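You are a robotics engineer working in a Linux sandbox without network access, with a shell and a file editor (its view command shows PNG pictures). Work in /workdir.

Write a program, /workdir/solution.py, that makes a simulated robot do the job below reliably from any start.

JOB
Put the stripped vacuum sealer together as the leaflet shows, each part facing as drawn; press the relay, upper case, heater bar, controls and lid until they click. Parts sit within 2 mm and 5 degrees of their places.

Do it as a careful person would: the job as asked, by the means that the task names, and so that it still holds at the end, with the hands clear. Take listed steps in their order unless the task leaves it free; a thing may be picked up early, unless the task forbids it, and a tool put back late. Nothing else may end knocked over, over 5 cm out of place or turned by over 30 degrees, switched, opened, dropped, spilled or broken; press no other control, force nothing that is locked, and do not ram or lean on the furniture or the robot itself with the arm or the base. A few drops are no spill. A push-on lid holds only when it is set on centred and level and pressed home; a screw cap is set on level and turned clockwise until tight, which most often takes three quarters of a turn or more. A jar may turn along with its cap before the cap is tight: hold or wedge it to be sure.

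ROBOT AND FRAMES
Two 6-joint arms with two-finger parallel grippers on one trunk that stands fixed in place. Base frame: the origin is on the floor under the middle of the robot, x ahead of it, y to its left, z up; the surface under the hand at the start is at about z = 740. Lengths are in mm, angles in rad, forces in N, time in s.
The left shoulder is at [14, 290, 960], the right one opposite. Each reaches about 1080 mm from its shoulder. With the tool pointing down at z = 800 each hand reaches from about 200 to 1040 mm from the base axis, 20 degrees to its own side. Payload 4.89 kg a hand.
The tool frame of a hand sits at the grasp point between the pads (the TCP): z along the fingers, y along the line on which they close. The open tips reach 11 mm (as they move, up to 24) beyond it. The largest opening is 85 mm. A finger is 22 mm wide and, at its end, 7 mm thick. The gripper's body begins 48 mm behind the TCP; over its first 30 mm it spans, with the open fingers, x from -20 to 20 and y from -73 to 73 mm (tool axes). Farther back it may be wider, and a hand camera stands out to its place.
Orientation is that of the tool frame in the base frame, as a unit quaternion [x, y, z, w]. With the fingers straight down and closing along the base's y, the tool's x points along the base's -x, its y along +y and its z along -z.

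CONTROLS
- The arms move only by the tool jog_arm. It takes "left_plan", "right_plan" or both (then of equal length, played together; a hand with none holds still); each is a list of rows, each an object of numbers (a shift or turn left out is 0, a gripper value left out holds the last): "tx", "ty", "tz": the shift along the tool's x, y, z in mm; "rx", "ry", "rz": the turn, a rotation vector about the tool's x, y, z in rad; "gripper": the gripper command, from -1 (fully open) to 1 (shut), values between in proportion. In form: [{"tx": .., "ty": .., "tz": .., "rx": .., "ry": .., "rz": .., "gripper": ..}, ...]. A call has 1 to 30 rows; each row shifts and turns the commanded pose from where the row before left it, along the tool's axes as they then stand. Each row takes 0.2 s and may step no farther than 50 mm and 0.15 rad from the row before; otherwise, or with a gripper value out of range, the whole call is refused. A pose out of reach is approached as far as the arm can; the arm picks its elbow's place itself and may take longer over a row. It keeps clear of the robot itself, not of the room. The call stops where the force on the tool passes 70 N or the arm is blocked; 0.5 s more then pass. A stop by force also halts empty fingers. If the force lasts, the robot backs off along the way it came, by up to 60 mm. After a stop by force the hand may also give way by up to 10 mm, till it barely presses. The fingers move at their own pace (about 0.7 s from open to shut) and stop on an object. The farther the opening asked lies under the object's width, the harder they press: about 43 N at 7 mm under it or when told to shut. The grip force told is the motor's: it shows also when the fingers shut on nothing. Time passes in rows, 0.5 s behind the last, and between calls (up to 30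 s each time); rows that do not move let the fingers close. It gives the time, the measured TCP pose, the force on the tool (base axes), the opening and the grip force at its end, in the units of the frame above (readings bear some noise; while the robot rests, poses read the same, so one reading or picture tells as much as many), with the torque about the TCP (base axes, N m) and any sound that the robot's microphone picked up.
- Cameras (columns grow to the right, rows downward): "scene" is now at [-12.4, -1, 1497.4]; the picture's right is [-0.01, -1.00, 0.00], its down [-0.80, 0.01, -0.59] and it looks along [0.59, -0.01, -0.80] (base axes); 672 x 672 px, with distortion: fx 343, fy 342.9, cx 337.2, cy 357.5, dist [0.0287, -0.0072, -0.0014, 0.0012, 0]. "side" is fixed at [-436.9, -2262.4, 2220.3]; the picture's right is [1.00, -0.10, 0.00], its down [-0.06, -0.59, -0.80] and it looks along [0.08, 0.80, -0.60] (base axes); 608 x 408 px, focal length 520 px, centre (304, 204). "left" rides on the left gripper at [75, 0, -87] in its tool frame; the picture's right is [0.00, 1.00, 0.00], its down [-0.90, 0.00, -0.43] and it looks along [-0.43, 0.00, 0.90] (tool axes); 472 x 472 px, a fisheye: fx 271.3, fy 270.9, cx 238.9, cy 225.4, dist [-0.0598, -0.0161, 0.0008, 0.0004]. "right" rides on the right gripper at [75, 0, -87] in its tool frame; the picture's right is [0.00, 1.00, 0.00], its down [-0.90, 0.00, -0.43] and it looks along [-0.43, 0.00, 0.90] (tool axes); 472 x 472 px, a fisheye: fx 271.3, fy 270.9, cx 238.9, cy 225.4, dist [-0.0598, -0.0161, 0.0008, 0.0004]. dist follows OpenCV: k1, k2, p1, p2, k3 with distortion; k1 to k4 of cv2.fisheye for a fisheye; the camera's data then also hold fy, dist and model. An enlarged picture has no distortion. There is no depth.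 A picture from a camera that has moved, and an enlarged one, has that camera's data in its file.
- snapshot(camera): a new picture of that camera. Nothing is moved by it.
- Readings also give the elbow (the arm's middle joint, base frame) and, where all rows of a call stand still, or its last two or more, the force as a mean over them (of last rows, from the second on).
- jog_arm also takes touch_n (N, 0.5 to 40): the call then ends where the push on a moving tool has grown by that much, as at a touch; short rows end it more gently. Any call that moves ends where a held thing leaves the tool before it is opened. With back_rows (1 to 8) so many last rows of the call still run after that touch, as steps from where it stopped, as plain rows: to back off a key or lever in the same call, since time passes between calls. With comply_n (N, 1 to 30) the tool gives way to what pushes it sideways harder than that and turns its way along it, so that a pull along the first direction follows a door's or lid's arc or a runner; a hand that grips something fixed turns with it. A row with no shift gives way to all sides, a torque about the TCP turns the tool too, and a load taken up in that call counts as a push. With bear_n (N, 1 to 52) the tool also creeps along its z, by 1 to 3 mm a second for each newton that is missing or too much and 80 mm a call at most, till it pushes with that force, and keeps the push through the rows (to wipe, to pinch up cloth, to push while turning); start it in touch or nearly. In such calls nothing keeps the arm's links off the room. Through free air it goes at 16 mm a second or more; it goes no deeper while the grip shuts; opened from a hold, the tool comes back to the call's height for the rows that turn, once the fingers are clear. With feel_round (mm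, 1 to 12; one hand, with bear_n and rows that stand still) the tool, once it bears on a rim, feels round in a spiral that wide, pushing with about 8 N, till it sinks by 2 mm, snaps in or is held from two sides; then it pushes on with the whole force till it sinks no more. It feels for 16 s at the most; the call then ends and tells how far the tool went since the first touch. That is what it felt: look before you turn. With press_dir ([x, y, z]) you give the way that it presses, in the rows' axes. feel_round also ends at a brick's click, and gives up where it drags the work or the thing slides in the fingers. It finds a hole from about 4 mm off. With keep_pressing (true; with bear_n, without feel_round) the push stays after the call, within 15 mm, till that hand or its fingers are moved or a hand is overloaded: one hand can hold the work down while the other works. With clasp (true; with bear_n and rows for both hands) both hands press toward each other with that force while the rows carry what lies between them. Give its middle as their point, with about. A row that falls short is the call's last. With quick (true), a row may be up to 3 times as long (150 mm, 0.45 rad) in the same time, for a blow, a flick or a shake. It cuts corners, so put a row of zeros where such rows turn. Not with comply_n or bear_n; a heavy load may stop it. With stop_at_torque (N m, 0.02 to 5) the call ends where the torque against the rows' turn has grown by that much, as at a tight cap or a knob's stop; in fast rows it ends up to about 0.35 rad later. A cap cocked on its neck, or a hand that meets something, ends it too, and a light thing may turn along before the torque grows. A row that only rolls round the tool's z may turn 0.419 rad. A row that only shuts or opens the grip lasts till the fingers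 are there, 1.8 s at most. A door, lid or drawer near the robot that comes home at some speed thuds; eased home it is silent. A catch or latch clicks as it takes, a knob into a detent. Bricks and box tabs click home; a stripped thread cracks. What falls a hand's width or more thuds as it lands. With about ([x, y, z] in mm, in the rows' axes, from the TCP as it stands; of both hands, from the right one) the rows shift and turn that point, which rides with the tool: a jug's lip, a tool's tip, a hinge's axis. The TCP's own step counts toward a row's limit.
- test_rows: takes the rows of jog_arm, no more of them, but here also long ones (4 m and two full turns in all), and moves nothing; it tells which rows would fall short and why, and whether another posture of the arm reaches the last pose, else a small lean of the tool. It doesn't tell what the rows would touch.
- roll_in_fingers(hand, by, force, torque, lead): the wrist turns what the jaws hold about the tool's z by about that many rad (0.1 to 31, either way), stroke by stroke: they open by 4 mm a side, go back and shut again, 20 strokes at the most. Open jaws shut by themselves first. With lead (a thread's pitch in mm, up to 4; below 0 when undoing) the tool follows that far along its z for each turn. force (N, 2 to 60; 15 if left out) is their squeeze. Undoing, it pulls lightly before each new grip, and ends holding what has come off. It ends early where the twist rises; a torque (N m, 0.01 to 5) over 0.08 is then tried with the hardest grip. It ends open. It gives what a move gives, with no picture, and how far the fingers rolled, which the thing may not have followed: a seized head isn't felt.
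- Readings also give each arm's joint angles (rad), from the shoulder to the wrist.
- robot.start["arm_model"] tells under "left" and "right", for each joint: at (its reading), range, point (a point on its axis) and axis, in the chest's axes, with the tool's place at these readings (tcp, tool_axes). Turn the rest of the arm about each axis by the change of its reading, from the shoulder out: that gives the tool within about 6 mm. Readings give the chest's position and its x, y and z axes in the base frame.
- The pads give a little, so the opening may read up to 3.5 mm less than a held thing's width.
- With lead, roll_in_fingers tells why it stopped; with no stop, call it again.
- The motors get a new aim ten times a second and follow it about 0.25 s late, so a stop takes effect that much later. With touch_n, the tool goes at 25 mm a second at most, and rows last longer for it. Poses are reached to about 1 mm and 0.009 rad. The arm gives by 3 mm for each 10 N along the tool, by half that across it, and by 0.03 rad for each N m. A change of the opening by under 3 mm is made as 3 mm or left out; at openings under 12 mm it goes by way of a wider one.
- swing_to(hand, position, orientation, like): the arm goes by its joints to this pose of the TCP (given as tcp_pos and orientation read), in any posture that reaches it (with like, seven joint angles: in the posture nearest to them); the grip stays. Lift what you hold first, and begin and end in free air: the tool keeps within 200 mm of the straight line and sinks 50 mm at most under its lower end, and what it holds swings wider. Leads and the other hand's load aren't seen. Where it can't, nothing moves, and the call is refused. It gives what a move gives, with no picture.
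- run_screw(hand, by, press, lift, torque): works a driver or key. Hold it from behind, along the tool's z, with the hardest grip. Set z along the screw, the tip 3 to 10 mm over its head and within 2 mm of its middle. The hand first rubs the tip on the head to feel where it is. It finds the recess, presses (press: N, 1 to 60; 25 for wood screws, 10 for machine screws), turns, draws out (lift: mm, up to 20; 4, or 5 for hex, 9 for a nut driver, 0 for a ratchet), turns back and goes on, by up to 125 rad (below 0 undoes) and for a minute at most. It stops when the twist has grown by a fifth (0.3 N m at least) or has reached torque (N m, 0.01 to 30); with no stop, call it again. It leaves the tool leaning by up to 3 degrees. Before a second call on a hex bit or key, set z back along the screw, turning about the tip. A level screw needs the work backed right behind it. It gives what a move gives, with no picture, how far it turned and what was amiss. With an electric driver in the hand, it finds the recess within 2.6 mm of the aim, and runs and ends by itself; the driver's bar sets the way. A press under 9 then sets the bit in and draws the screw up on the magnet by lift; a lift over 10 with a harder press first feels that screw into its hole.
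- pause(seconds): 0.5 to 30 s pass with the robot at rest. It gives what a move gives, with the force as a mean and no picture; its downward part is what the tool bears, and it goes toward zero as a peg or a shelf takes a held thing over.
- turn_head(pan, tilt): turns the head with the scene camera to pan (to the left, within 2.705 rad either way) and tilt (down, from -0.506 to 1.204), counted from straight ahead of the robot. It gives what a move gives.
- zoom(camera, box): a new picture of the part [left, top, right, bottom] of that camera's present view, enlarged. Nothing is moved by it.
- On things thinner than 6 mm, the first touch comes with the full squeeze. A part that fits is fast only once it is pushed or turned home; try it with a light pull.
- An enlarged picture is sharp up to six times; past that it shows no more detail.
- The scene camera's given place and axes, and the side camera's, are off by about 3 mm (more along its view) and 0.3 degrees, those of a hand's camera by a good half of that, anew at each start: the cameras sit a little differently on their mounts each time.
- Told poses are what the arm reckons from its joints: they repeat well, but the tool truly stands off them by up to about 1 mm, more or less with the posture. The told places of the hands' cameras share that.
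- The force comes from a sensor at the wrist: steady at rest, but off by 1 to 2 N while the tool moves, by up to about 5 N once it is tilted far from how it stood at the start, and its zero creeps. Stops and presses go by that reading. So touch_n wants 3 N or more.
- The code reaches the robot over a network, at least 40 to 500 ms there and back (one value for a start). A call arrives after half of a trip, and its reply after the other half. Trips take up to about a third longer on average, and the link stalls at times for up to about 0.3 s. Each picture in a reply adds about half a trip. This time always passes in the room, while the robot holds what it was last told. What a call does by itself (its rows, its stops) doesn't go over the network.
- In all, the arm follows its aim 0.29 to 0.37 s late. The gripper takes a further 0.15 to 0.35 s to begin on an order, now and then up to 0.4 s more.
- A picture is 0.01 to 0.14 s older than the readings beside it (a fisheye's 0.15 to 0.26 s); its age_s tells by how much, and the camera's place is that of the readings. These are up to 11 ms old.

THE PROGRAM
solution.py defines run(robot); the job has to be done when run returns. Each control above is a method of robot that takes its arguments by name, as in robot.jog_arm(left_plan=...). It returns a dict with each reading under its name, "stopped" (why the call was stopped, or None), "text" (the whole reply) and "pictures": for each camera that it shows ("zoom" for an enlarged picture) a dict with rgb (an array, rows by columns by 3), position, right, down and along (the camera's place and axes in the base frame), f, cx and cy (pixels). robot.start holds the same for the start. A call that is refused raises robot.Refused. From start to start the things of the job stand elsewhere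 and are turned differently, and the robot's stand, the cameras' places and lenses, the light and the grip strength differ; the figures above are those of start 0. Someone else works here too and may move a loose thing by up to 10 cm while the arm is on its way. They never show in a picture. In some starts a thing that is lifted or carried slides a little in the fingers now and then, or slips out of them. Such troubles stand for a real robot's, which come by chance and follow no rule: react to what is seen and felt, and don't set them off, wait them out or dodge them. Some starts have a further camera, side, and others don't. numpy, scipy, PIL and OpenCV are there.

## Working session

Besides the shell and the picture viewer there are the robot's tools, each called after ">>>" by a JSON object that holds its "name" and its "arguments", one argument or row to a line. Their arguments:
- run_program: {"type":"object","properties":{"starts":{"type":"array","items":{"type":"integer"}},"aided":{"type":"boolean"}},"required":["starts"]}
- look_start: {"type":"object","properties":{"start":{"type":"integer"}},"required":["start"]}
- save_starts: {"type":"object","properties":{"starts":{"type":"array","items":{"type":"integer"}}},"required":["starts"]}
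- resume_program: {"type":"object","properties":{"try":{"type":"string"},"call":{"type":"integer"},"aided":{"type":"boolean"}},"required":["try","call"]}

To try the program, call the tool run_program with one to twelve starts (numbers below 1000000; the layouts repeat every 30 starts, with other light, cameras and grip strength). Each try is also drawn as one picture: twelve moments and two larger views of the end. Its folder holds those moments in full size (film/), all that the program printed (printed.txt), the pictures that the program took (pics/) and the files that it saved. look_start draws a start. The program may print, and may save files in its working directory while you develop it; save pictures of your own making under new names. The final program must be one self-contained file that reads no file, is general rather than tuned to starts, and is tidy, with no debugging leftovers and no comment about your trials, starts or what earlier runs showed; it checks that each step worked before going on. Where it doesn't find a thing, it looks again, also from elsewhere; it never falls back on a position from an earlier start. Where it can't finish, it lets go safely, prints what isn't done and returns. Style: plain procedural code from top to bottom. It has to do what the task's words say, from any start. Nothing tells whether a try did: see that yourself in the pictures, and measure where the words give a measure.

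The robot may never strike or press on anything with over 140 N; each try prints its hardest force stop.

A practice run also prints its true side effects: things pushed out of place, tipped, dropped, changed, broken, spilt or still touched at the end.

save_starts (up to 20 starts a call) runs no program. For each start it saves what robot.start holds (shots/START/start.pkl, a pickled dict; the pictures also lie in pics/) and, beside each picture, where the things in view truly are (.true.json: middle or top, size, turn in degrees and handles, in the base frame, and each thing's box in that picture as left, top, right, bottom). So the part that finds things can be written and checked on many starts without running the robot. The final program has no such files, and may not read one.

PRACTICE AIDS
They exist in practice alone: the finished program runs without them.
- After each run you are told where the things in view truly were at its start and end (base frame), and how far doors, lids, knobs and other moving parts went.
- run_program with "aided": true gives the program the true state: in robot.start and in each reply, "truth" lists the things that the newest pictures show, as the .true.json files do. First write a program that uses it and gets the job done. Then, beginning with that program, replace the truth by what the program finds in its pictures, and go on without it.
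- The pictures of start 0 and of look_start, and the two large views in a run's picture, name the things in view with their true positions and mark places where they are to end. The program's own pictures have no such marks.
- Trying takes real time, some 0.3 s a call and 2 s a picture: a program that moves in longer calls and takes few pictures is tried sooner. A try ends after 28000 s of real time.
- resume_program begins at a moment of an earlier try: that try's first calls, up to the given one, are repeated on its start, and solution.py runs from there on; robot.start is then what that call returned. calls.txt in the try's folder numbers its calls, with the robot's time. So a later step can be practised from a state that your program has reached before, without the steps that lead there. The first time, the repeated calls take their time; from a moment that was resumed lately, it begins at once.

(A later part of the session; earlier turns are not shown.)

```bash
cd /workdir; awk '/^== tray/,/^== gasket/' runs/020_start2/log.txt | cut -c1-220 | head -120
```

```text
== tray (call 190, 403 s real)
  plan 1.5 left 16 30 seat
   #191 t461 l n23  -> [511.4 580.  879.9] y46.2 t-0.2 F[0.0, -0.7, 0.6] w70.7/0 
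     sightings v54 ['0.88', '0.42', '0.40']
     best v55 locate tray m0.82 d[-0.1 -0.2 -0.0 | -0.0 0.0 0.0]
  located tray [509.2 572.3 740.0 | 0.0 0.0 46.2] [509.19 572.32 747.  ]
  plan 1.5 left 16 30 seat
   #195 t466 l n6  -> [509.6 571.6 812.1] y46.2 t-0.2 F[0.2, 0.0, 0.4] w30.8/0 
   #196 t470 l n13 {'touch_n': 8} -> [509.7 572.5 771.1] y46.2 t-0.2 F[0.0, -0.1, 0.6] w30.8/0 
   #197 t472 l n1  -> [509.7 572.5 771.2] y46.2 t-0.2 F[0.1, -0.5, 1.0] w16.0/30 
     best v57 close_on tray m0.69 d[-1.8 -1.8 -0.0 | 0.0 -0.0 -0.0]
  held [3.2 0.0 31.2 | 180.0 -0.2 -180.0] vs plan [3.0 0.0 -0.6 | 0.0 0.2 0.0]
   #200 t476 l n14  -> [555.7 139.1 856. ] y90.0 t0.2 F[-0.1, -0.1, 0.6] w16.0/31 
     best v59 refit_case built m0.78 d[0.3 0.2 0.0 | -0.0 -0.0 -0.0]
   #202 t482 l n15 {'touch_n': 6} -> [558.  139.1 819.3] y90.0 t0.2 F[0.1, -0.3, 0.3] w16.0/30 
     best v60 refit_load tray m0.67 d[-0.2 0.0 -0.1 | 0.0 0.0 0.1]
     best v60 refit_load tray m0.68 d[-0.2 -0.2 -2.1 | -1.3 -0.0 0.1]
     best v60 refit_load tray m0.80 d[-0.2 2.5 -1.6 | 0.5 -0.0 0.1]
     best v60 refit_case built m0.75 d[0.1 0.0 0.0 | -0.0 -0.0 0.0]
   #205 t484 l n1  -> [556.2 139.2 819. ] y90.0 t-0.4 F[0.0, -0.5, 0.2] w16.0/30 
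   #207 t495 l n41 {'touch_n': 15} -> [557.4 138.1 807.5] y90.2 t-0.7 F[-1.1, -1.4, 5.0] w16.0/30 
      to go 2.3 off [0.57 0.44]
   #208 t497 l n14 {'touch_n': 10} -> [557.4 138.3 807.5] y90.2 t-0.4 F[-0.3, -0.7, 2.5] w16.0/30 TOUCH 6 (
      to go 2.3 off [0.54 0.44]
   #209 t500 l n19 {'touch_n': 20} -> [557.4 138.2 807.2] y90.2 t-0.5 F[0.1, -0.4, 1.5] w16.0/30 TOUCH 11 
      to go 2.0 off [0.6  0.49]
   #210 t502 l n1  -> [557.3 138.5 806.4] y90.1 t0.0 F[-0.4, -0.2, 0.9] w24.0/0 
   #211 t503 l n1  -> [557.5 138.4 831.6] y90.1 t0.0 F[0.1, -0.3, 0.5] w24.0/0 
   #212 t504 l n1  -> [557.5 138.4 831.5] y90.1 t0.0 F[0.1, -0.5, 0.4] w0.0/26 
   #213 t506 l n5  -> [556.9 218.2 822.7] y90.2 t0.2 F[0.3, -0.3, 0.8] w0.0/26 
   #214 t510 l n19 {'touch_n': 8} -> [557.  218.2 815.6] y90.2 t0.2 F[0.0, -0.3, 2.1] w0.0/22 TOUCH 13 
   #215 t511 l n1  -> [556.8 218.  831.2] y90.2 t0.2 F[-0.4, -0.4, 0.3] w0.0/26 
  proud 3.6
   #216 t512 l n1  -> [556.9 218.  831.2] y90.2 t0.2 F[-0.1, -0.6, 0.3] w0.0/25 
   #217 t515 l n7  -> [556.7  53.9 823.9] y90.2 t0.2 F[0.1, 0.0, 0.6] w0.0/26 
   #218 t519 l n20 {'touch_n': 8} -> [557.4  53.6 811.4] y90.2 t0.2 F[0.3, -0.6, 2.1] w0.0/22 TOUCH 18 
   #219 t520 l n1  -> [556.4  53.8 831.3] y90.2 t0.2 F[0.0, -0.5, 0.6] w0.0/26 
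  proud -0.6
 HITCH the tray is not home
   #220 t522 l n2  -> [556.3  54.6 890.7] y90.2 t0.2 F[-0.1, 0.0, 0.9] w0.0/26 
  plan 73.6 left 16 30 fetch
   #221 t530 l n29  -> [556.9 135.5 917.9] y-89.7 t-0.5 F[-0.1, -0.3, 0.7] w70.7/0 
     sightings v62 ['0.25', '0.23', '0.22', '0.20', '0.20', '0.20'] [553.3 138.4 796.3 | 89.7 -12.1 90.2] [([558.0, 138.0, 783.0], 90.0, 1)]
  located tray [553.3 138.4 796.4 | 90.0 -0.0 90.2] [560.27 138.44 796.38]
  plan 41.5 left 14.0 28.0 fetch
   #223 t541 l n6  -> [560.6 138.5 863.7] y-89.7 t-0.5 F[0.0, -0.2, 1.1] w28.4/0 
   #224 t545 l n13 {'touch_n': 8} -> [560.5 138.7 823.8] y-89.7 t-0.5 F[-0.1, -0.4, 1.0] w28.4/0 
   #225 t547 l n8 {'touch_n': 4} -> [560.9 138.3 816.7] y-89.7 t-0.5 F[0.0, -0.2, 0.8] w28.4/0 
   #226 t549 l n1  -> [560.9 138.3 816.7] y-89.7 t-0.5 F[-0.2, -0.1, 0.7] w0.0/26 
   #227 t551 l n1  -> [560.9 138.3 816.7] y-89.7 t-0.5 F[0.0, -0.6, 0.7] w28.1/0 
 HITCH the tray was not between the fingers
   #228 t552 l n2  -> [560.5 138.6 890.3] y-89.7 t-0.5 F[-0.3, 0.0, 0.3] w28.1/0 
   #229 t558 l n19  -> [ 467.2  331.5 1218. ] y-0.0 t-0.5 F[-0.1, -0.6, 0.6] w70.4/0 
   #230 t562 r n13  -> [ 469.3 -329.5 1219.3] y0.1 t-0.0 F[0.5, -0.4, -0.1] w70.0/0 
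     sightings v63 ['0.24', '0.24', '0.23', '0.21', '0.21', '0.21'] [552.3 142.6 802.3 | -179.8 -8.1 -97.1] [([558.0, 138.0, 783.0], 90.0, 1)]
 survey ('high',) lower case 0.61 [579. 138.]; tray 0.19 [591. 153.]; heater 0.64 [754. 524.]; gasket 0.61 [466. 453.]; knob 0.54 [613. -40.]; catch 0.63 [ 692. -182.]; catch 0.56 [ 455. -357.]; blue key 0.65 [679. -24.]
   #239 t575 l n13  -> [ 420.9  658.3 1027.8] y-0.0 t-0.5 F[-0.1, -0.6, 1.1] w70.4/0 
   #240 t580 r n17  -> [577.1 138.  946. ] y0.1 t-0.0 F[0.1, -0.5, 0.7] w70.0/0 
     sightings v64 ['0.68', '0.36', '0.33', '0.28', '0.26']
     best v65 locate built m0.77 d[-0.0 -0.0 0.0 | 0.0 -0.0 0.0]
  located lower case [579.9 135.4 740.0 | 0.0 0.0 -89.9] [579.9  135.41 776.  ]
  plan 362.5 right 16.0 30.0 fetch
   #244 t586 r n6  -> [592.5 149.9 864.2] y0.1 t-0.1 F[0.2, -0.2, 0.2] w70.0/0 
     sightings v67 ['0.24', '0.24', '0.21', '0.19', '0.18', '0.18'] [562.4 140.3 773.0 | 2.8 2.5 91.1] [([558.0, 138.0, 783.0], 90.0, 1)]
  located tray [562.7 140.6 773.0 | 0.0 0.0 91.0] [562.73 140.64 779.95]
  plan 163.4 right 16 30 fetch
   #246 t599 r n17  -> [563.  140.4 851.4] y91.1 t0.0 F[0.8, 0.3, 0.5] w29.9/0 
   #247 t603 r n13 {'touch_n': 8} -> [562.8 140.5 810.6] y91.0 t0.0 F[0.2, 0.2, 0.6] w29.9/0 
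   #248 t605 r n7 {'touch_n': 4} -> [562.8 140.4 805.9] y91.0 t0.0 F[0.0, -0.1, 1.1] w29.9/0 TOUCH 7 (
   #249 t607 r n1  -> [560.9 140.9 806.8] y91.0 t0.1 F[-5.3, -0.1, 2.7] w16.0/32 
     best v68 close_on tray m0.79 d[-0.2 -3.9 1.1 | 1.5 0.0 -0.1]
   #252 t610 r n7  -> [562.8 140.7 866. ] y91.0 t-0.0 F[0.3, 0.2, -0.6] w16.0/32 
  held [3.9 0.2 32.7 | 180.0 1.5 -179.9] vs plan [4.8 0.2 1.0 | 0.0 -1.5 0.1]
   #253 t614 r n13  -> [ 400.4 -148.6  820.7] y31.2 t1.7 F[0.5, 0.0, 0.3] w16.0/32 
   #254 t618 r n11 {'touch_n': 8} -> [ 399.6 -148.4  787.3] y31.2 t1.7 F[0.0, 0.2, 0.2] w16.0/32 
   #255 t623 r n27 {'touch_n': 4} -> [ 398.7 -148.4  770.8] y31.2 t1.6 F[0.3, 0.1, 1.7] w16.0/31 TOUCH 20 
   #256 t624 r n1  -> [ 398.7 -148.4  770.8] y31.2 t1.6 F[0.4, 0.1, 0.5] w29.9/0 
   #257 t626 r n2  -> [ 398.4 -148.6  815.5] y31.2 t1.4 F[-0.2, 0.5, -0.1] w29.9/0 
  put down
  plan 5.8 right 16 30 seat
   #258 t628 r n6  -> [ 395.2 -150.7  881.5] y31.1 t0.2 F[0.3, 0.1, -0.3] w70.0/0 
     sightings v70 ['0.90', '0.68', '0.54', '0.51', '0.49', '0.48'] [395.7 -150.0 740.0 | 0.0 -0.0 31.1] [([394.0, -150.0, 747.0], 31.0, 0)]
     best v71 locate tray m0.81 d[0.2 0.0 -0.0 | -0.0 0.0 -0.0]
     best v71 locate tray m0.85 d[-2.6 -1.7 0.0 | 0.0 -0.0 -0.0]
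     best v71 locate tray m0.54 d[1.4 -2.3 0.0 | 0.0 -0.0 -0.6]
  located tray [395.9 -150.0 740.0 | 0.0 0.0 31.0] [ 395.89 -149.98  747.  ]
  plan 5.8 right 16 30 seat
   #262 t636 r n6  -> [ 395.5 -149.7  811.4] y31.2 t0.1 F[0.1, -0.1, 0.4] w29.9/0 
   #263 t639 r n12 {'touch_n': 8} -> [ 395.5 -149.8  771.8] y31.1 t0.2 F[0.1, 0.3, 0.5] w29.9/0 
   #264 t641 r n1  -> [ 395.6 -149.7  771.9] y31.1 t0.2 F[0.2, 0.4, 0.7] w16.0/29 
     best v73 close_on tray m0.72 d[-0.9 -0.5 -0.0 | 0.0 -0.0 -0.0]
  held [0.8 0.1 31.9 | -180.0 0.2 -180.0] vs plan [1.0 0.1 0.2 | -0.0 -0.2 0.0]
   #267 t646 r n12  -> [557.6 136.9 855.3] y90.5 t0.3 F[-0.1, -0.5, -0.1] w16.0/29 
     best v75 refit_case built m0.70 d[1.1 -0.1 0.0 | -0.0 -0.0 0.5]
   #269 t651 r n15 {'touch_n': 6} -> [560.3 134.9 818.8] y90.9 t0.3 F[0.1, 0.2, 0.1] w16.0/29 
     best v76 refit_load tray m0.66 d[-0.2 0.1 -0.3 | 0.0 -0.1 0.1]
     best v76 refit_load tray m0.66 d[-0.1 -0.0 -0.6 | 0.7 0.1 -0.0]
     best v76 refit_load tray m0.67 d[-0.2 -0.4 -2.8 | 0.7 -0.1 0.0]
     best v76 refit_case built m0.65 d[0.2 -0.5 0.0 | -0.0 -0.0 -0.1]
   #272 t654 r n1  -> [560.1 136.  818.6] y90.5 t0.4 F[0.2, 0.2, 0.1] w16.0/28 
   #274 t664 r n40 {'touch_n': 15} -> [560.9 134.9 809.8] y90.8 t-0.4 F[-0.7, -1.4, 7.1] w16.0/29 
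      to go 3.9 off [0.3  0.76]
   #275 t666 r n16 {'touch_n': 10} -> [560.6 135.  809.8] y90.8 t-0.3 F[0.3, 0.2, 0.9] w16.0/29 TOUCH 8 (
      to go 3.9 off [0.24 0.51]
   #276 t670 r n21 {'touch_n': 20} -> [560.5 135.1 805.8] y90.6 t-0.2 F[-0.1, 0.4, 1.7] w16.0/28 TOUCH 15 
      to go -0.1 off [0.18 0.09]
   #277 t672 r n1  -> [560.5 135.2 805.8] y90.6 t0.2 F[0.1, -0.1, 0.3] w24.0/0 
   #278 t673 r n1  -> [560.3 135.2 830.1] y90.6 t0.2 F[0.2, 0.1, 0.1] w24.0/0 
   #279 t675 r n1  -> [560.3 135.2 830.1] y90.6 t0.2 F[0.4, 0.1, 0.1] w0.0/26 
   #280 t677 r n5  -> [559.8 216.9 823.1] y90.6 t0.2 F[0.1, -0.2, 0.4] w0.0/25 
   #281 t681 r n20 {'touch_n': 8} -> [560.  216.8 812.1] y90.6 t0.2 F[-0.2, 0.2, 2.5] w0.0/22 TOUCH 17 
   #282 t682 r n1  -> [559.2 216.2 831.1] y90.6 t0.1 F[0.2, 0.2, 0.2] w0.0/26 
  proud 0.1
   #283 t684 r n1  -> [559.1 216.3 831.2] y90.6 t0.1 F[0.2, 0.4, -0.1] w0.0/25 
   #284 t686 r n7  -> [562.   52.5 823.8] y90.6 t0.1 F[0.3, 0.1, 0.4] w0.0/26 
   #285 t690 r n20 {'touch_n': 8} -> [560.7  52.7 812.2] y90.6 t0.1 F[0.5, 0.5, 1.6] w0.0/22 TOUCH 17 
   #286 t692 r n1  -> [560.5  52.7 832.2] y90.6 t0.1 F[0.3, 0.1, -0.4] w0.0/26 
  proud 0.2
== heater (call 286, 536 s real)
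  plan 1.8 left 10 24 seat
```

```bash
cd /workdir; awk '/^== heater/,/^== gasket/' runs/020_start2/log.txt | cut -c1-220 | head -36; echo; awk '/^== pump/,/^== transformer/' runs/020_start7/log.txt | cut -c1-240 | grep -v 'best v' | head -60
```

```text
== heater (call 286, 536 s real)
  plan 1.8 left 10 24 seat
   #287 t697 r n24  -> [ 422.8 -660.9 1029.9] y0.5 t0.3 F[0.3, 0.3, 0.0] w70.0/0 
   #288 t701 l n14  -> [756.7 519.4 887.5] y-13.1 t-0.4 F[0.4, -0.3, 0.6] w70.4/0 
   #289 t703 l n3  -> [755.7 520.5 881.9] y-13.1 t-0.4 F[0.2, -0.1, 0.5] w70.4/0 
     sightings v78 ['0.42', '0.42', '0.24', '0.20', '0.20', '0.18']
     best v79 locate heater m0.90 d[-3.0 0.5 -0.0 | 0.0 0.0 -0.1]
     best v79 locate heater m0.90 d[0.5 -0.3 -0.0 | 0.0 0.0 -0.1]
  located heater [751.0 517.1 740.0 | -0.0 -0.0 167.1] [751.01 517.14 746.05]
  plan 1.8 left 10 24 seat
   #293 t709 l n6  -> [751.6 516.6 812.8] y-13.1 t-0.4 F[0.2, -0.4, 1.1] w24.5/0 
   #294 t712 l n13 {'touch_n': 8} -> [750.3 516.6 773.5] y-13.1 t-0.4 F[0.0, 0.1, 0.1] w24.5/0 
   #295 t714 l n1  -> [750.2 516.6 773.5] y-13.1 t-0.4 F[0.1, -0.6, 1.5] w0.0/24 stopped in row 1 (left hand): the held thing left the tool; the commanded pose is now the measured one
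   #296 t716 l n1  -> [750.2 516.6 773.5] y-13.1 t-0.4 F[0.1, -0.3, 0.8] w24.0/0 
 HITCH the fingers missed the heater
   #297 t717 l n3  -> [749.2 517.3 890. ] y-13.1 t-0.5 F[0.2, -0.4, 0.3] w24.0/0 
  plan 9.8 left 10 24 seat
   #298 t725 l n29  -> [751.4 517.2 882.2] y167.0 t0.5 F[0.1, 0.3, 0.8] w70.4/0 
     sightings v81 ['0.29', '0.26', '0.25', '0.22', '0.19', '0.17']
     best v82 locate heater m0.42 d[0.5 2.9 0.0 | 0.0 0.0 -1.7]
     best v82 locate heater m0.52 d[-1.8 -2.7 0.0 | -0.0 0.0 2.1]
     best v82 locate heater m0.38 d[-4.3 1.2 0.0 | 0.0 0.0 2.2]
  located heater [748.0 506.0 740.0 | -0.0 -0.0 -13.5] [747.98 506.01 746.05]
  plan 9.8 left 10 24 seat
   #302 t731 l n6  -> [749.  505.4 812.7] y166.4 t0.5 F[0.1, -0.1, 0.6] w24.5/0 
   #303 t735 l n12 {'touch_n': 8} -> [748.  505.4 772.8] y166.4 t0.5 F[0.0, -0.2, 0.8] w24.5/0 
   #304 t736 l n1  -> [747.9 505.5 773.3] y166.4 t0.4 F[-0.4, -0.3, 2.9] w0.0/23 
   #305 t738 l n1  -> [747.7 505.5 772.5] y166.4 t0.4 F[0.1, 0.4, 0.3] w24.0/0 
 HITCH the fingers missed the heater
   #306 t740 l n3  -> [747.7 506.5 891.1] y166.4 t0.5 F[0.0, -0.3, 0.1] w24.0/0 
  plan 43.8 left 10 24 seat
   #307 t747 l n29  -> [747.5 506.5 882.8] y-13.4 t-0.4 F[0.2, -0.5, 0.4] w70.4/0 
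     sightings v84 ['0.30', '0.25', '0.22', '0.20', '0.19', '0.18']
     best v85 locate heater m0.41 d[0.2 -0.4 0.0 | -0.0 -0.0 0.2]
     best v85 locate heater m0.39 d[-0.3 -0.2 0.0 | -0.0 -0.0 0.2]
     best v85 locate heater m0.45 d[0.8 3.1 0.0 | -0.0 -0.0 -2.1]

== pump (call 43, 215 s real)
  plan 7.8 left 27.6 41.6 seat
   #44 t109 r n24  -> [ 421.5 -660.  1029.1] y0.3 t-0.1 F[0.0, 0.2, -0.4] w70.8/0 
   #45 t116 l n30  -> [ 455.7 -164.   847.4] y178.4 t0.2 F[0.1, 0.1, 0.3] w70.5/0 
     sightings v13 ['0.50', '0.45', '0.20']
  located pump [531.6 -163.1 740.0 | 0.0 0.0 177.5] [ 531.58 -163.11  757.5 ]
  plan 7.7 left 27.6 41.6 seat
   #48 t120 l n6  -> [ 510.  -162.3  821.2] y177.3 t0.3 F[-0.2, -0.1, -0.1] w41.1/0 
   #49 t123 l n13 {'touch_n': 8} -> [ 510.2 -162.7  780.2] y177.3 t0.3 F[-0.1, -0.2, 0.0] w41.1/0 
   #50 t125 l n1  -> [ 510.3 -162.7  780.4] y177.3 t0.2 F[0.1, 0.0, 0.2] w27.9/35 
  held [21.4 -0.1 40.5 | 180.0 0.2 179.7] vs plan [-0.5 0.0 -0.3 | 0.0 -0.2 -0.3]
   #52 t131 l n28  -> [526.6 179.7 833.8] y-21.8 t0.1 F[-0.2, 0.0, -0.3] w17.1/0 stopped in row 25 (left hand): the held thing left the tool; the commanded pose is now the measured one
 HITCH the left hand was stopped on its way
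   #53 t132 l n2  -> [526.1 180.1 889.5] y-21.8 t0.2 F[0.1, -0.1, -0.3] w17.1/0 
   #54 t137 l n12  -> [ 470.2  330.  1220.4] y-0.2 t0.1 F[-0.2, -0.1, -0.3] w69.9/0 
   #55 t140 r n13  -> [ 467.3 -329.9 1220.7] y0.3 t-0.2 F[-0.1, 0.3, -0.5] w70.8/0 
     sightings v16 ['0.17', '0.16', '0.16', '0.15', '0.14', '0.14'] [540.3 176.2 754.2 | 9.8 2.2 -80.0] [([534.0, 176.0, 770.0], -77.0, 1)]
 survey ('high',) lower case 0.53 [500. 169.]; pump 0.14 [537. 175.]; transformer 0.33 [802. -58.]; pipe 0.73 [ 649. -227.]; filter 0.64 [ 560. -253.]; relay 0.78 [572. -61.]; board 0.65 [ 885. -186.]; upper case 0.58 [774. 136.]; tray 0.75
   #64 t177 r n13  -> [ 422.  -660.  1029.9] y0.3 t-0.1 F[-0.2, 0.4, 0.8] w70.8/0 
   #65 t182 l n18  -> [499.8 170.2 930.3] y-96.8 t0.0 F[0.2, 0.6, 0.1] w69.9/0 
     sightings v17 ['0.44', '0.42', '0.27', '0.23', '0.19']
  located lower case [500.4 170.6 740.0 | 0.0 0.0 -6.9] [500.41 170.6  760.5 ]
  plan 41.1 left 27.6 41.6 fetch
   #69 t190 l n7  -> [550.7 103.7 860.8] y-80.2 t0.0 F[-0.1, 0.3, -0.2] w69.9/0 
     sightings v20 ['0.15', '0.15', '0.14', '0.14', '0.13', '0.12'] [531.8 176.6 753.5 | -5.5 3.2 -76.3] [([534.0, 176.0, 770.0], -77.0, 1)]
  located pump [533.6 176.0 753.4 | -0.0 0.0 -76.1] [533.63 176.04 770.87]
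  plan 41.1 left 27.6 41.6 fetch
   #71 t199 l n6  -> [539.5 154.7 840.3] y-76.2 t0.1 F[-0.1, 0.2, -0.1] w42.0/0 
   #72 t202 l n13 {'touch_n': 8} -> [538.2 154.8 799.4] y-76.2 t0.1 F[-0.3, 0.3, -0.1] w42.0/0 
   #73 t205 l n7 {'touch_n': 4} -> [538.4 154.7 793.7] y-76.2 t0.1 F[-0.2, 0.6, -0.2] w42.0/0 
   #74 t206 l n1  -> [538.4 154.8 793.7] y-76.2 t0.1 F[-0.1, 0.5, 0.2] w27.9/35 
   #76 t209 l n7  -> [538.6 154.5 853. ] y-76.2 t0.0 F[-0.3, 0.4, -1.2] w27.9/36 
  held [22.5 0.3 40.6 | -180.0 -1.8 -179.7] vs plan [-0.7 0.1 0.6 | -0.0 1.8 0.3]
   #77 t214 l n17  -> [440.9 380.1 830.1] y13.9 t-1.8 F[-0.3, 0.2, -0.3] w14.1/0 stopped in row 16 (left hand): the held thing left the tool; the commanded pose is now the measured one
 HITCH the left hand was stopped on its way
   #78 t215 l n2  -> [440.5 380.  890.1] y13.9 t-1.9 F[0.1, 0.0, -0.4] w14.1/0 
   #79 t219 l n12  -> [ 470.3  329.5 1220.4] y0.1 t-0.0 F[-0.2, 0.4, -0.3] w69.9/0 
   #80 t222 r n13  -> [ 467.3 -329.2 1220.1] y0.3 t-0.2 F[-0.7, 0.3, 0.2] w70.8/0 
     sightings v22 ['0.54', '0.31', '0.30', '0.27', '0.21', '0.21'] [422.4 369.1 740.0 | -0.0 0.0 11.7] [([422.0, 369.0, 757.0], 12.0, 0)]
 survey ('high',) lower case 0.38 [497. 173.]; pump 0.45 [422. 369.]; transformer 0.33 [803. -57.]; pipe 0.73 [ 650. -226.]; filter 0.64 [ 560. -252.]; relay 0.77 [572. -60.]; board 0.66 [ 885. -185.]; upper case 0.58 [774. 137.]; tray 0.75
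   #89 t259 r n13  -> [ 422.1 -660.4 1029.1] y0.3 t-0.1 F[-0.2, 0.7, 0.1] w70.8/0 
   #90 t264 l n18  -> [496.8 173.8 930.2] y-96.6 t0.2 F[0.1, 0.2, -0.3] w69.9/0 
     sightings v23 ['0.46', '0.45', '0.26', '0.25', '0.25', '0.16']
  located lower case [500.2 170.3 740.0 | 0.0 0.0 -7.0] [500.18 170.3  760.5 ]
  plan 0.1 left 27.6 41.6 seat
   #94 t274 l n19  -> [497.  381.4 846.8] y11.6 t0.2 F[0.3, 0.0, -0.3] w69.9/0 
     sightings v26 ['0.50', '0.49', '0.33', '0.29', '0.26', '0.24'] [422.0 367.8 740.0 | 0.0 -0.0 13.3] [([422.0, 369.0, 757.0], 12.0, 0)]
  located pump [421.8 368.8 740.0 | -0.0 0.0 11.9] [421.79 368.8  757.5 ]
  plan 0.1 left 27.6 41.6 seat
   #97 t280 l n6  -> [443.7 373.5 820.9] y12.1 t0.1 F[0.3, 0.5, 0.0] w42.0/0 
   #98 t283 l n13 {'touch_n': 8} -> [443.1 373.3 779.7] y12.1 t0.1 F[-0.1, 0.4, 0.4] w42.0/0 
   #99 t285 l n1  -> [443.1 373.3 779.8] y12.1 t0.1 F[0.0, 0.3, 0.3] w27.9/33 
  held [22.0 0.1 39.8 | -180.0 0.1 -179.8] vs plan [0.0 0.0 -0.9 | -0.0 -0.1 0.2]
   #101 t288 l n9  -> [526.8 207.1 832.6] y-6.7 t0.0 F[-0.1, 0.3, -0.9] w27.9/33 
   #103 t292 l n14 {'touch_n': 6} -> [527.9 208.9 797.3] y-6.7 t0.0 F[-0.1, -0.1, 0.1] w18.0/0 stopped in row 13 (left hand): the held thing left the tool; the commanded pose is now the measured one
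 HITCH the left hand was stopped on its way
   #104 t294 l n3  -> [527.6 209.  890.4] y-6.7 t0.0 F[0.0, 0.1, -0.2] w18.0/0 
   #105 t298 l n12  -> [ 469.1  329.4 1219.9] y0.0 t-0.2 F[-0.2, 0.5, -0.3] w70.5/0 
   #106 t301 r n13  -> [ 468.1 -330.  1220.5] y0.3 t-0.2 F[0.0, -0.3, 0.0] w70.8/0 
     sightings v30 ['0.21', '0.20', '0.18', '0.17', '0.16', '0.15'] [512.3 208.9 740.0 | -0.0 -0.0 -7.3] [([504.0, 211.0, 763.0], -7.0, 0)]
```

```bash
cd /workdir; for d in runs/0{07,14,16,20}_*; do awk -v d=$d '/^==/{p=$2" "$3} /held thing left/{print d, p, substr($0,1,130)}' $d/log.txt; done; echo; for s in 3 6 7 9 1; do python3 dev/s.py 020_start$s | grep -E '^(heater|tray|gasket|display|lid|knob)' | cut -c1-200; done; awk '/^== filter/,/^== relay/' runs/020_start7/log.txt | cut -c1-200 | head -16
```

```text
runs/016_start6 transformer (call    #70 t164 r n13  -> [ 539.5 -129.   832.6] y8.3 t0.2 F[-0.3, 0.4, 0.3] w26.0/0 stopped in row 9 (right hand): the held thing lef
runs/016_start7 heater (call    #275 t617 l n16  -> [646.  503.4 857. ] y-44.7 t0.0 F[-0.3, 0.9, -0.1] w0.0/29 stopped in row 5 (left hand): the held thing lef
runs/016_start8 pump (call    #51 t112 r n15  -> [ 720.7 -247.3  833.5] y19.0 t-0.0 F[0.2, -0.1, -0.2] w17.7/0 stopped in row 4 (right hand): the held thing 
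runs/020_start2 heater (call    #295 t714 l n1  -> [750.2 516.6 773.5] y-13.1 t-0.4 F[0.1, -0.6, 1.5] w0.0/24 stopped in row 1 (left hand): the held thing left
runs/020_start7 pump (call    #52 t131 l n28  -> [526.6 179.7 833.8] y-21.8 t0.1 F[-0.2, 0.0, -0.3] w17.1/0 stopped in row 25 (left hand): the held thing lef
runs/020_start7 pump (call    #77 t214 l n17  -> [440.9 380.1 830.1] y13.9 t-1.8 F[-0.3, 0.2, -0.3] w14.1/0 stopped in row 16 (left hand): the held thing lef
runs/020_start7 pump (call    #103 t292 l n14 {'touch_n': 6} -> [527.9 208.9 797.3] y-6.7 t0.0 F[-0.1, -0.1, 0.1] w18.0/0 stopped in row 13 (left hand): the 

tray@202: s77 l82 l83 c74 T C72 h79 h78 h81 C75 >0.9 >0.0 [-0.0] [-0.0]
heater@231: Pls39 s52 l94 Pls39 c92 T C69 h92 h93 h93 C71 >13.2 >3.3 >-0.3 SNAP [0.2]
gasket@254: s56 l78 c77 T C70 h79 h82 h82 C71 >0.3 >0.2 [-0.4] [-0.6]
knob@282: s66 l65 c56 T C66 h57 h61 h63 C72 >14.9 >2.3 SNAP >-2.6
display@421: Prf56 s54 l83 Prf51 c64 T s29 l84 c60 T C67 h66 h66 h62 C61 >10.0 >5.8 h62 h65 h65 C68 >10.5 >1.8 SNAP >-0.6
lid@454: s63 l81 l60 l61 c82 T C78 h81 h82 h82 C62 >11.4 >1.7 SNAP >0.2
tray@242: s51 l84 l83 c70 T C75 h76 h77 h82 C74 >0.2 >-0.1 [-0.2] [-0.1]
heater@271: s54 l93 l93 c90 T C74 h93 h93 h94 C71 >13.5 >1.2 >0.4 SNAP [-0.0]
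gasket@294: s69 l74 c75 T C75 h80 h81 h81 C77 >1.8 >-1.3 [-0.4] [-0.8]
knob@322: s60 l53 s55 l60 c58 T C67 h51 h56 h58 C44 >15.1 >2.7 >-2.6 SNAP [1.4]
display@489: s20 l62 c60 T C66 h55 h60 h64 C56 >10.9 >1.9 SNAP >-1.2
lid@505: s59 l80 l45 l62 c82 T C76 h78 h79 h80 C72 >11.0 >2.1 SNAP >-6.8
tray@320: s71 l86 c78 T C74 h78 h79 h80 C75 >1.1 >0.5 [-0.3] [-0.2]
heater@349: s38 l90 l61 c86 T C75 h89 h90 h90 C78 >12.4 >1.2 SNAP >-0.5
gasket@370: s65 l78 c71 T C75 h72 h75 h77 C80 >0.2 >-1.0 [-0.8] [-0.9]
knob@399: s77 l76 s69 l72 c57 T C76 h59 h60 h58 C71 >14.7 >10.2 h60 h60 h60 C63 >14.7 >2.4 SNAP >-1.2
display@562: s40 l79 l79 c61 T C79 h64 h67 h73 C80 >10.5 >5.7 h66 h70 h71 C55 >10.3 >5.3 FEEL >2.3 SNAP >-1.6
lid@584: s61 l78 l46 l46 c81 T C76 h78 h80 h80 C67 >11.1 >2.1 SNAP >-6.8
tray@192: s84 l80 c72 T C76 h74 h82 h82 C70 >2.2 >2.2 >2.2 [-0.0] [-0.0]
heater@221: s57 l94 l94 c92 T C72 h90 h91 h91 C68 >13.6 >2.9 >0.5 SNAP [0.1]
gasket@244: s61 l80 l80 c75 T C73 h78 h80 h80 C72 >0.5 >-0.2 [-0.6] [-0.5]
knob@272: s69 l78 c53 T C80 h53 h59 h66 C61 >15.2 >2.0 >-1.6 SNAP [1.1]
display@413: s33 l72 c57 T C77 h53 h60 h61 C70 >10.7 >1.9 SNAP >-1.3
lid@429: s58 l80 l37 l56 c80 T C77 h85 h85 h86 C59 >11.7 >2.0 SNAP >-9.3
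tray@211: s74 l79 c69 T C72 h83 h82 h83 C72 >1.5 >0.1 [-0.1] [-0.2]
heater@240: Plf44 s49 l90 l78 l90 Plf44 c90 T s50 l88 c90 T C76 h90 h91 h91 C73 >12.3 >1.4 >-0.8 SNAP [-0.1]
gasket@277: s57 l75 c78 T C66 h81 h82 h82 C70 >0.1 >-0.0 [-0.7] [-0.8]
knob@305: s67 l56 c59 T C75 h54 h52 h56 C40 >15.0 >2.4 >-2.2 SNAP [0.7]
display@449: s35 l68 c55 T C72 h60 h65 h62 C66 >10.6 >5.4 h60 h66 h63 C67 >10.2 >5.5 FEEL >1.9 SNAP >-1.1
lid@470: s61 l80 l62 l60 c84 T C75 h82 h82 h82 C62 >11.2 >2.1 SNAP >-0.5
== filter (call 189, 534 s real)
  plan 5.0 right 18 32 seat
   #190 t512 l n17  -> [ 418.6  657.4 1033.4] y0.1 t-0.0 F[-0.2, 0.3, -0.2] w70.8/0 
   #191 t517 r n18  -> [ 630.8 -223.6  819.5] y20.6 t-0.2 F[0.2, -0.1, 0.2] w70.8/0 
     sightings v51 ['0.88']
     best v52 locate filter m0.92 d[-0.0 -0.0 0.0 | 0.0 -0.0 14.5]
  located filter [560.3 -249.2 740.0 | 0.0 -0.0 4.9] [ 560.27 -249.23  750.  ]
  plan 4.7 right 18 32 seat
   #194 t521 r n7  -> [ 560.8 -249.5  813. ] y5.0 t-0.0 F[0.3, -0.1, 0.0] w31.5/0 
   #195 t524 r n12 {'touch_n': 8} -> [ 559.6 -249.4  773.6] y5.2 t-0.0 F[-0.1, 0.5, 0.1] w31.5/0 
   #196 t526 r n1  -> [ 559.6 -249.4  773.6] y5.2 t-0.0 F[-0.4, 0.3, 0.4] w7.5/0 
   #197 t528 r n1  -> [ 559.6 -249.4  773.6] y5.2 t-0.0 F[-0.2, 0.5, 0.3] w31.5/0 
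 HITCH the fingers missed the filter
   #198 t529 r n3  -> [ 558.8 -249.5  888.8] y5.0 t-0.1 F[-0.1, 0.2, -0.2] w31.5/0 
  plan 7.3 left 18 32 seat
   #199 t534 r n15  -> [ 422.  -661.2 1029.6] y0.3 t-0.1 F[0.0, 0.4, 0.2] w70.5/0 awk: fatal: cannot open file `runs/007_start0/log.txt' for reading: No such file or directory
awk: fatal: cannot open file `runs/007_start1/log.txt' for reading: No such file or directory
awk: fatal: cannot open file `runs/007_start2/log.txt' for reading: No such file or directory
awk: fatal: cannot open file `runs/007_start3/log.txt' for reading: No such file or directory
awk: fatal: cannot open file `runs/007_start4/log.txt' for reading: No such file or directory
awk: fatal: cannot open file `runs/007_start5/log.txt' for reading: No such file or directory
awk: fatal: cannot open file `runs/007_start6/log.txt' for reading: No such file or directory
awk: fatal: cannot open file `runs/007_start7/log.txt' for reading: No such file or directory
awk: fatal: cannot open file `runs/007_start8/log.txt' for reading: No such file or directory
awk: fatal: cannot open file `runs/007_start9/log.txt' for reading: No such file or directory
```

```bash
cd /workdir; cat dev/v.py | head -40; python3 dev/v.py 020_start2 57,58,60,61 2 1.2; awk '/^== upper/,/^== tray/' runs/020_start6/log.txt | cut -c1-200 | sed -n '12,36p'
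```

```text
from lib import *
import sys
def load(run):
    d=glob.glob(f'/workdir/runs/{run}*')[0]
    return pickle.load(open(d+'/log.pkl','rb'))
def built(n):
    j=dict(done=SEATS[:n]);build(j);return j['built']
def view_of(e):
    rgb=cv2.imdecode(e['jpg'],1)
    return dict(make_view(dict(rgb=rgb,f=e['f'],cx=e['centre'][0]+.5,cy=e['centre'][1]+.5),e['frame']))
def show(e,over=True,s=1,gam=0.7):
    v=view_of(e);last={}
    for nm,f0,f1,m,who in e['fits']:
        if nm not in last or who!=last[nm][2] or m>last[nm][1]: last[nm]=(f1,m,who)
    items=[(built(e['done']) if nm=='built' else hand_model(e['width']) if nm=='hand' else MODELS[nm],f) for nm,(f,m,w) in last.items()]
    if 'things' in e: items=[(built(e['done']) if k=='lower case' else MODELS[k],f) for k,f in e['things']]
    im=draw(v,[],s=s,gam=gam)
    if over:
        for i,it in enumerate(items):
            oth=([(hand_model(e['width']),e['tool'])] if 'tool' in e else [])+[o for j,o in enumerate(items) if j!=i and 'tool' in e]
            draw(v,[it],oth,s=s,im=im)
    return im
if __name__=='__main__':
    V=load(sys.argv[1])['views']
    if len(sys.argv)==2: print(' '.join('%d:%s'%(e['id'],e['tag']) for e in V))
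    else:
        ids=sys.argv[2].split(',');s=float(sys.argv[4]) if len(sys.argv)>4 else 1
        mont([show(V[int(i.rstrip('r'))],not i.endswith('r'),s) for i in ids],int(sys.argv[3]),'/workdir/pics/m.png',1,['%s %s'%(i,V[int(i.rstrip('r'))]['tag']) for i in ids])
   #190 t441 r n1  -> [731.3 -61.4 786.3] y89.4 t-0.4 F[0.6, 0.5, 0.2] w51.2/38 
     best v54 close_on upper case m0.69 d[-0.5 -0.1 0.0 | -0.0 0.0 0.0]
  held [0.3 41.0 46.3 | 180.0 0.4 -0.0] vs plan [-0.0 0.5 0.6 | -0.0 0.4 -0.0]
   #193 t448 r n18  -> [465.3  41.7 849.1] y-9.3 t-0.2 F[0.4, 0.4, -3.0] w50.8/38 
     best v56 refit_case built m0.68 d[-0.1 0.1 0.0 | -0.0 -0.0 0.1]
   #195 t452 r n3  -> [448.1 -67.5 848.8] y-9.3 t-0.2 F[-0.3, 0.9, -3.1] w50.8/38 
   #196 t455 r n12 {'touch_n': 6} -> [447.  -67.2 819.2] y-9.3 t-0.3 F[-0.1, 0.6, -2.9] w50.8/38 
     best v57 refit_load upper case m0.82 d[0.2 -0.4 1.0 | -0.1 0.1 0.0]
     best v57 refit_load upper case m0.84 d[0.1 -0.6 1.6 | -0.2 -0.0 0.0]
     best v57 refit_load upper case m0.84 d[0.1 -0.6 1.6 | -0.2 -0.1 -0.0]
   #199 t459 r n1  -> [448.1 -67.7 819.3] y-9.3 t-0.3 F[-0.2, 0.4, -2.8] w50.8/38 
      to go 12.7 off [-0.24  0.83]
   #200 t463 r n25 {'touch_n': 10} -> [447.5 -67.3 807.3] y-9.2 t-0.6 F[-0.1, 0.6, -1.8] w50.8/38 TOUCH 18 
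      to go 1.2 off [ 0.27 -0.05]
   #201 t467 r n25 {'touch_n': 34} -> [448.  -66.8 804.7] y-9.3 t-0.6 F[-1.2, 0.5, 0.4] w50.8/38 TOUCH 16 
      to go -0.9 off [-0.27 -1.18]
   #202 t469 r n1  -> [447.8 -66.9 804.8] y-9.3 t-0.6 F[0.1, 0.6, 0.0] w59.6/0 
   #203 t470 r n1  -> [447.7 -67.6 829.8] y-9.3 t-0.6 F[-0.4, 0.9, -0.1] w59.6/0 
   #204 t472 r n1  -> [447.8 -67.8 829.6] y-9.3 t-0.6 F[0.1, 0.7, -0.3] w0.0/30 
   #205 t474 r n4  -> [448.  -66.5 836.9] y-9.3 t-0.0 F[-0.1, 0.6, -0.1] w0.0/31 
   #206 t480 r n31 {'touch_n': 40} -> [448.3 -66.3 827.4] y-9.3 t-0.0 F[0.4, 1.3, 1.9] w0.0/30 TOUCH 27 
   #207 t481 r n1  -> [447.1 -67.3 845.6] y-9.3 t-0.0 F[-0.5, 0.6, -0.4] w0.0/31 
  proud 1.4
 HITCH the upper case is not home
   #208 t482 r n1  -> [447.7 -68.3 890. ] y-9.3 t-0.0 F[-0.1, 0.9, -0.5] w0.0/30 
```

View /workdir/pics/m.png

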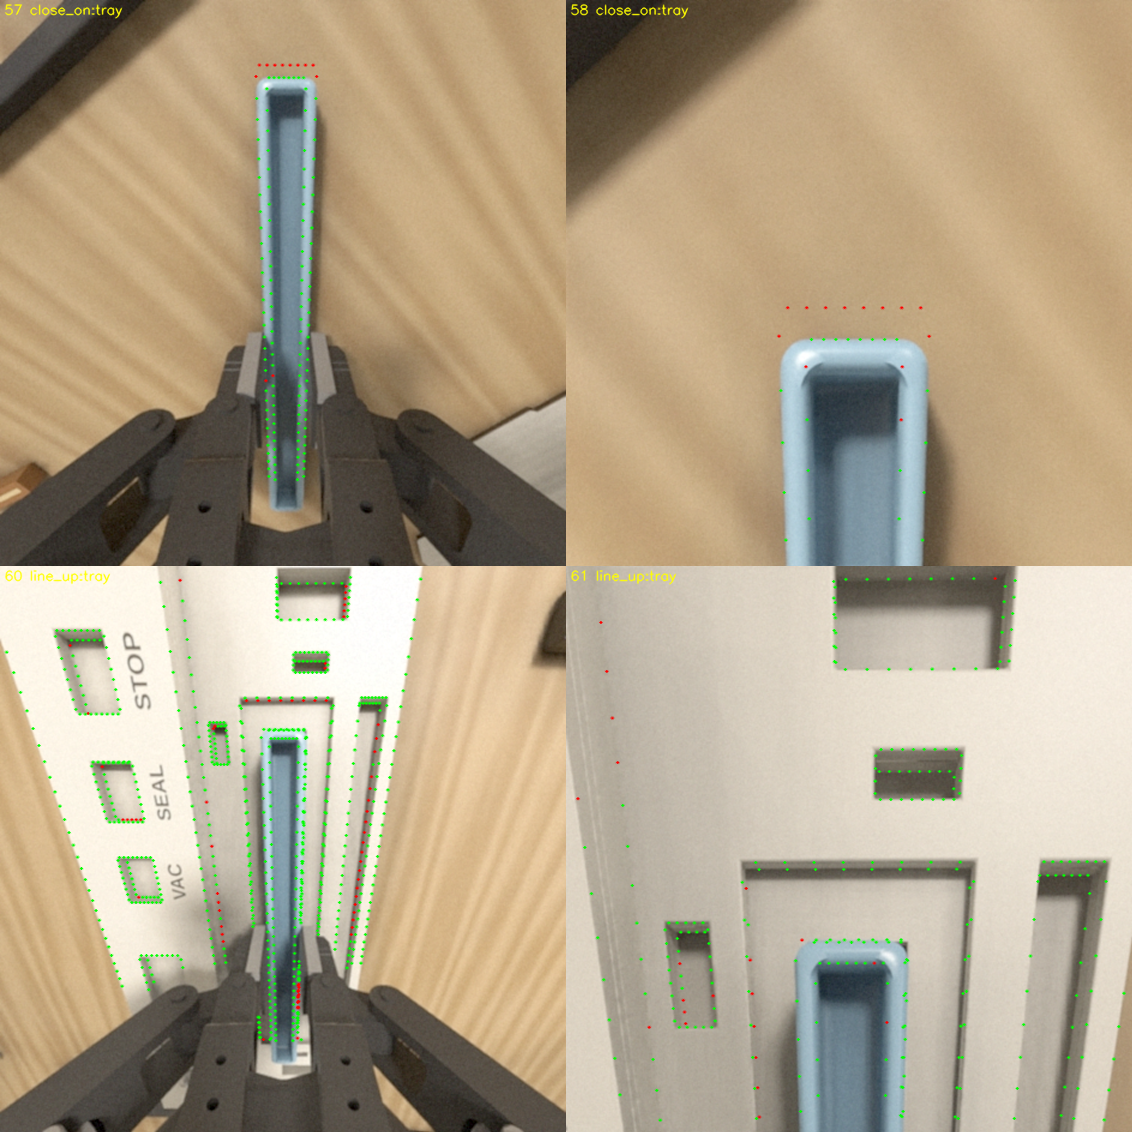

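```bash
cd /workdir; grep -n -E 'survey|located|plan|put down' runs/019_start9/log.txt | cut -c1-330 | tail -16; for d in runs/020_start{3,9}; do awk '/^==/{p=$2} /  held /{h=1} h&&/^   #/{match($0,/F\[[^]]*\]/); printf "%s %s; ", p, substr($0,RSTART,RLENGTH); h=0}' $d/log.txt; echo; done
```

```text
195:  put down
196:  plan 40.0 left 18 32 fetch
200:  located valve [445.3 149.6 740.0 | 0.0 -0.0 159.2] [445.33 149.56 757.5 ]
201:  plan 40.0 left 18 32 fetch
206:  held [0.4 -0.0 39.1 | -180.0 0.3 0.4] vs plan [0.2 -0.0 -0.1 | 0.0 0.3 0.4]
212:  put down
213:  plan 40.0 left 18 32 fetch
217:  located valve [445.0 148.3 740.0 | 0.0 0.0 159.1] [444.95 148.29 757.5 ]
218:  plan 40.0 left 18 32 fetch
223:  held [0.2 -0.1 40.1 | -180.0 0.4 0.6] vs plan [-0.1 -0.1 0.9 | 0.0 0.4 0.6]
229:  put down
230:  plan 40.0 left 18 32 fetch
234:  located valve [444.6 149.3 740.0 | 0.0 -0.0 159.2] [444.6  149.32 757.5 ]
235:  plan 40.0 left 18 32 fetch
240:  held [-0.3 0.0 39.6 | -180.0 0.1 0.3] vs plan [-0.3 0.0 0.4 | 0.0 0.1 0.3]
246:  put down
valve F[0.0, 0.5, -0.1]; pump F[0.0, 1.1, -0.6]; transformer F[0.2, -0.4, -2.6]; pipe F[0.1, -0.1, 0.3]; filter F[0.0, 0.3, -0.2]; relay F[-0.5, -0.9, -0.4]; relay F[-0.1, 0.0, 0.0]; board F[0.1, -0.1, 0.2]; board F[0.3, 0.4, -0.1]; upper F[0.1, 0.2, -3.2]; tray F[1.1, 0.3, -0.6]; heater F[0.9, -0.3, -1.0]; gasket F[-0.1, 0.1, 0.1]; knob F[-0.4, 0.4, -0.6]; catch F[1.7, -1.8, 0.6]; catch F[-0.4, -0.2, 0.1]; catch F[0.7, 1.5, -1.3]; catch F[-0.6, -0.1, 0.0]; blue F[-0.5, -0.2, -0.1]; orange F[-0.8, -0.6, -0.3]; orange F[-0.2, 0.0, 0.9]; green F[-0.1, 0.0, -0.5]; display F[-1.0, -0.5, 0.3]; display F[0.3, -0.1, 0.0]; lid F[-0.4, -0.3, -0.6]; 
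valve F[-0.4, -0.5, -0.2]; pump F[-0.3, -0.4, -0.8]; transformer F[-0.2, -0.4, -2.8]; pipe F[-0.5, -1.0, 0.4]; filter F[-0.2, -0.6, 0.6]; relay F[1.3, -3.7, -1.1]; relay F[-0.1, -0.2, 0.7]; board F[0.0, -0.6, 0.1]; upper F[-0.4, 0.1, -2.8]; tray F[-0.6, -0.1, -0.1]; heater F[-0.7, -0.5, -0.4]; gasket F[-0.9, -0.1, -0.4]; knob F[-0.8, -0.4, -0.5]; catch F[-0.4, 1.0, 0.4]; catch F[-0.6, -0.5, 0.2]; catch F[1.1, -1.4, -1.0]; catch F[-1.0, -0.3, 0.6]; blue F[-0.1, -0.8, 0.4]; orange F[0.4, -0.9, 0.4]; green F[0.1, -0.7, 0.3]; display F[0.4, -0.7, 0.6]; lid F[-1.2, -1.2, -1.0]; 
```

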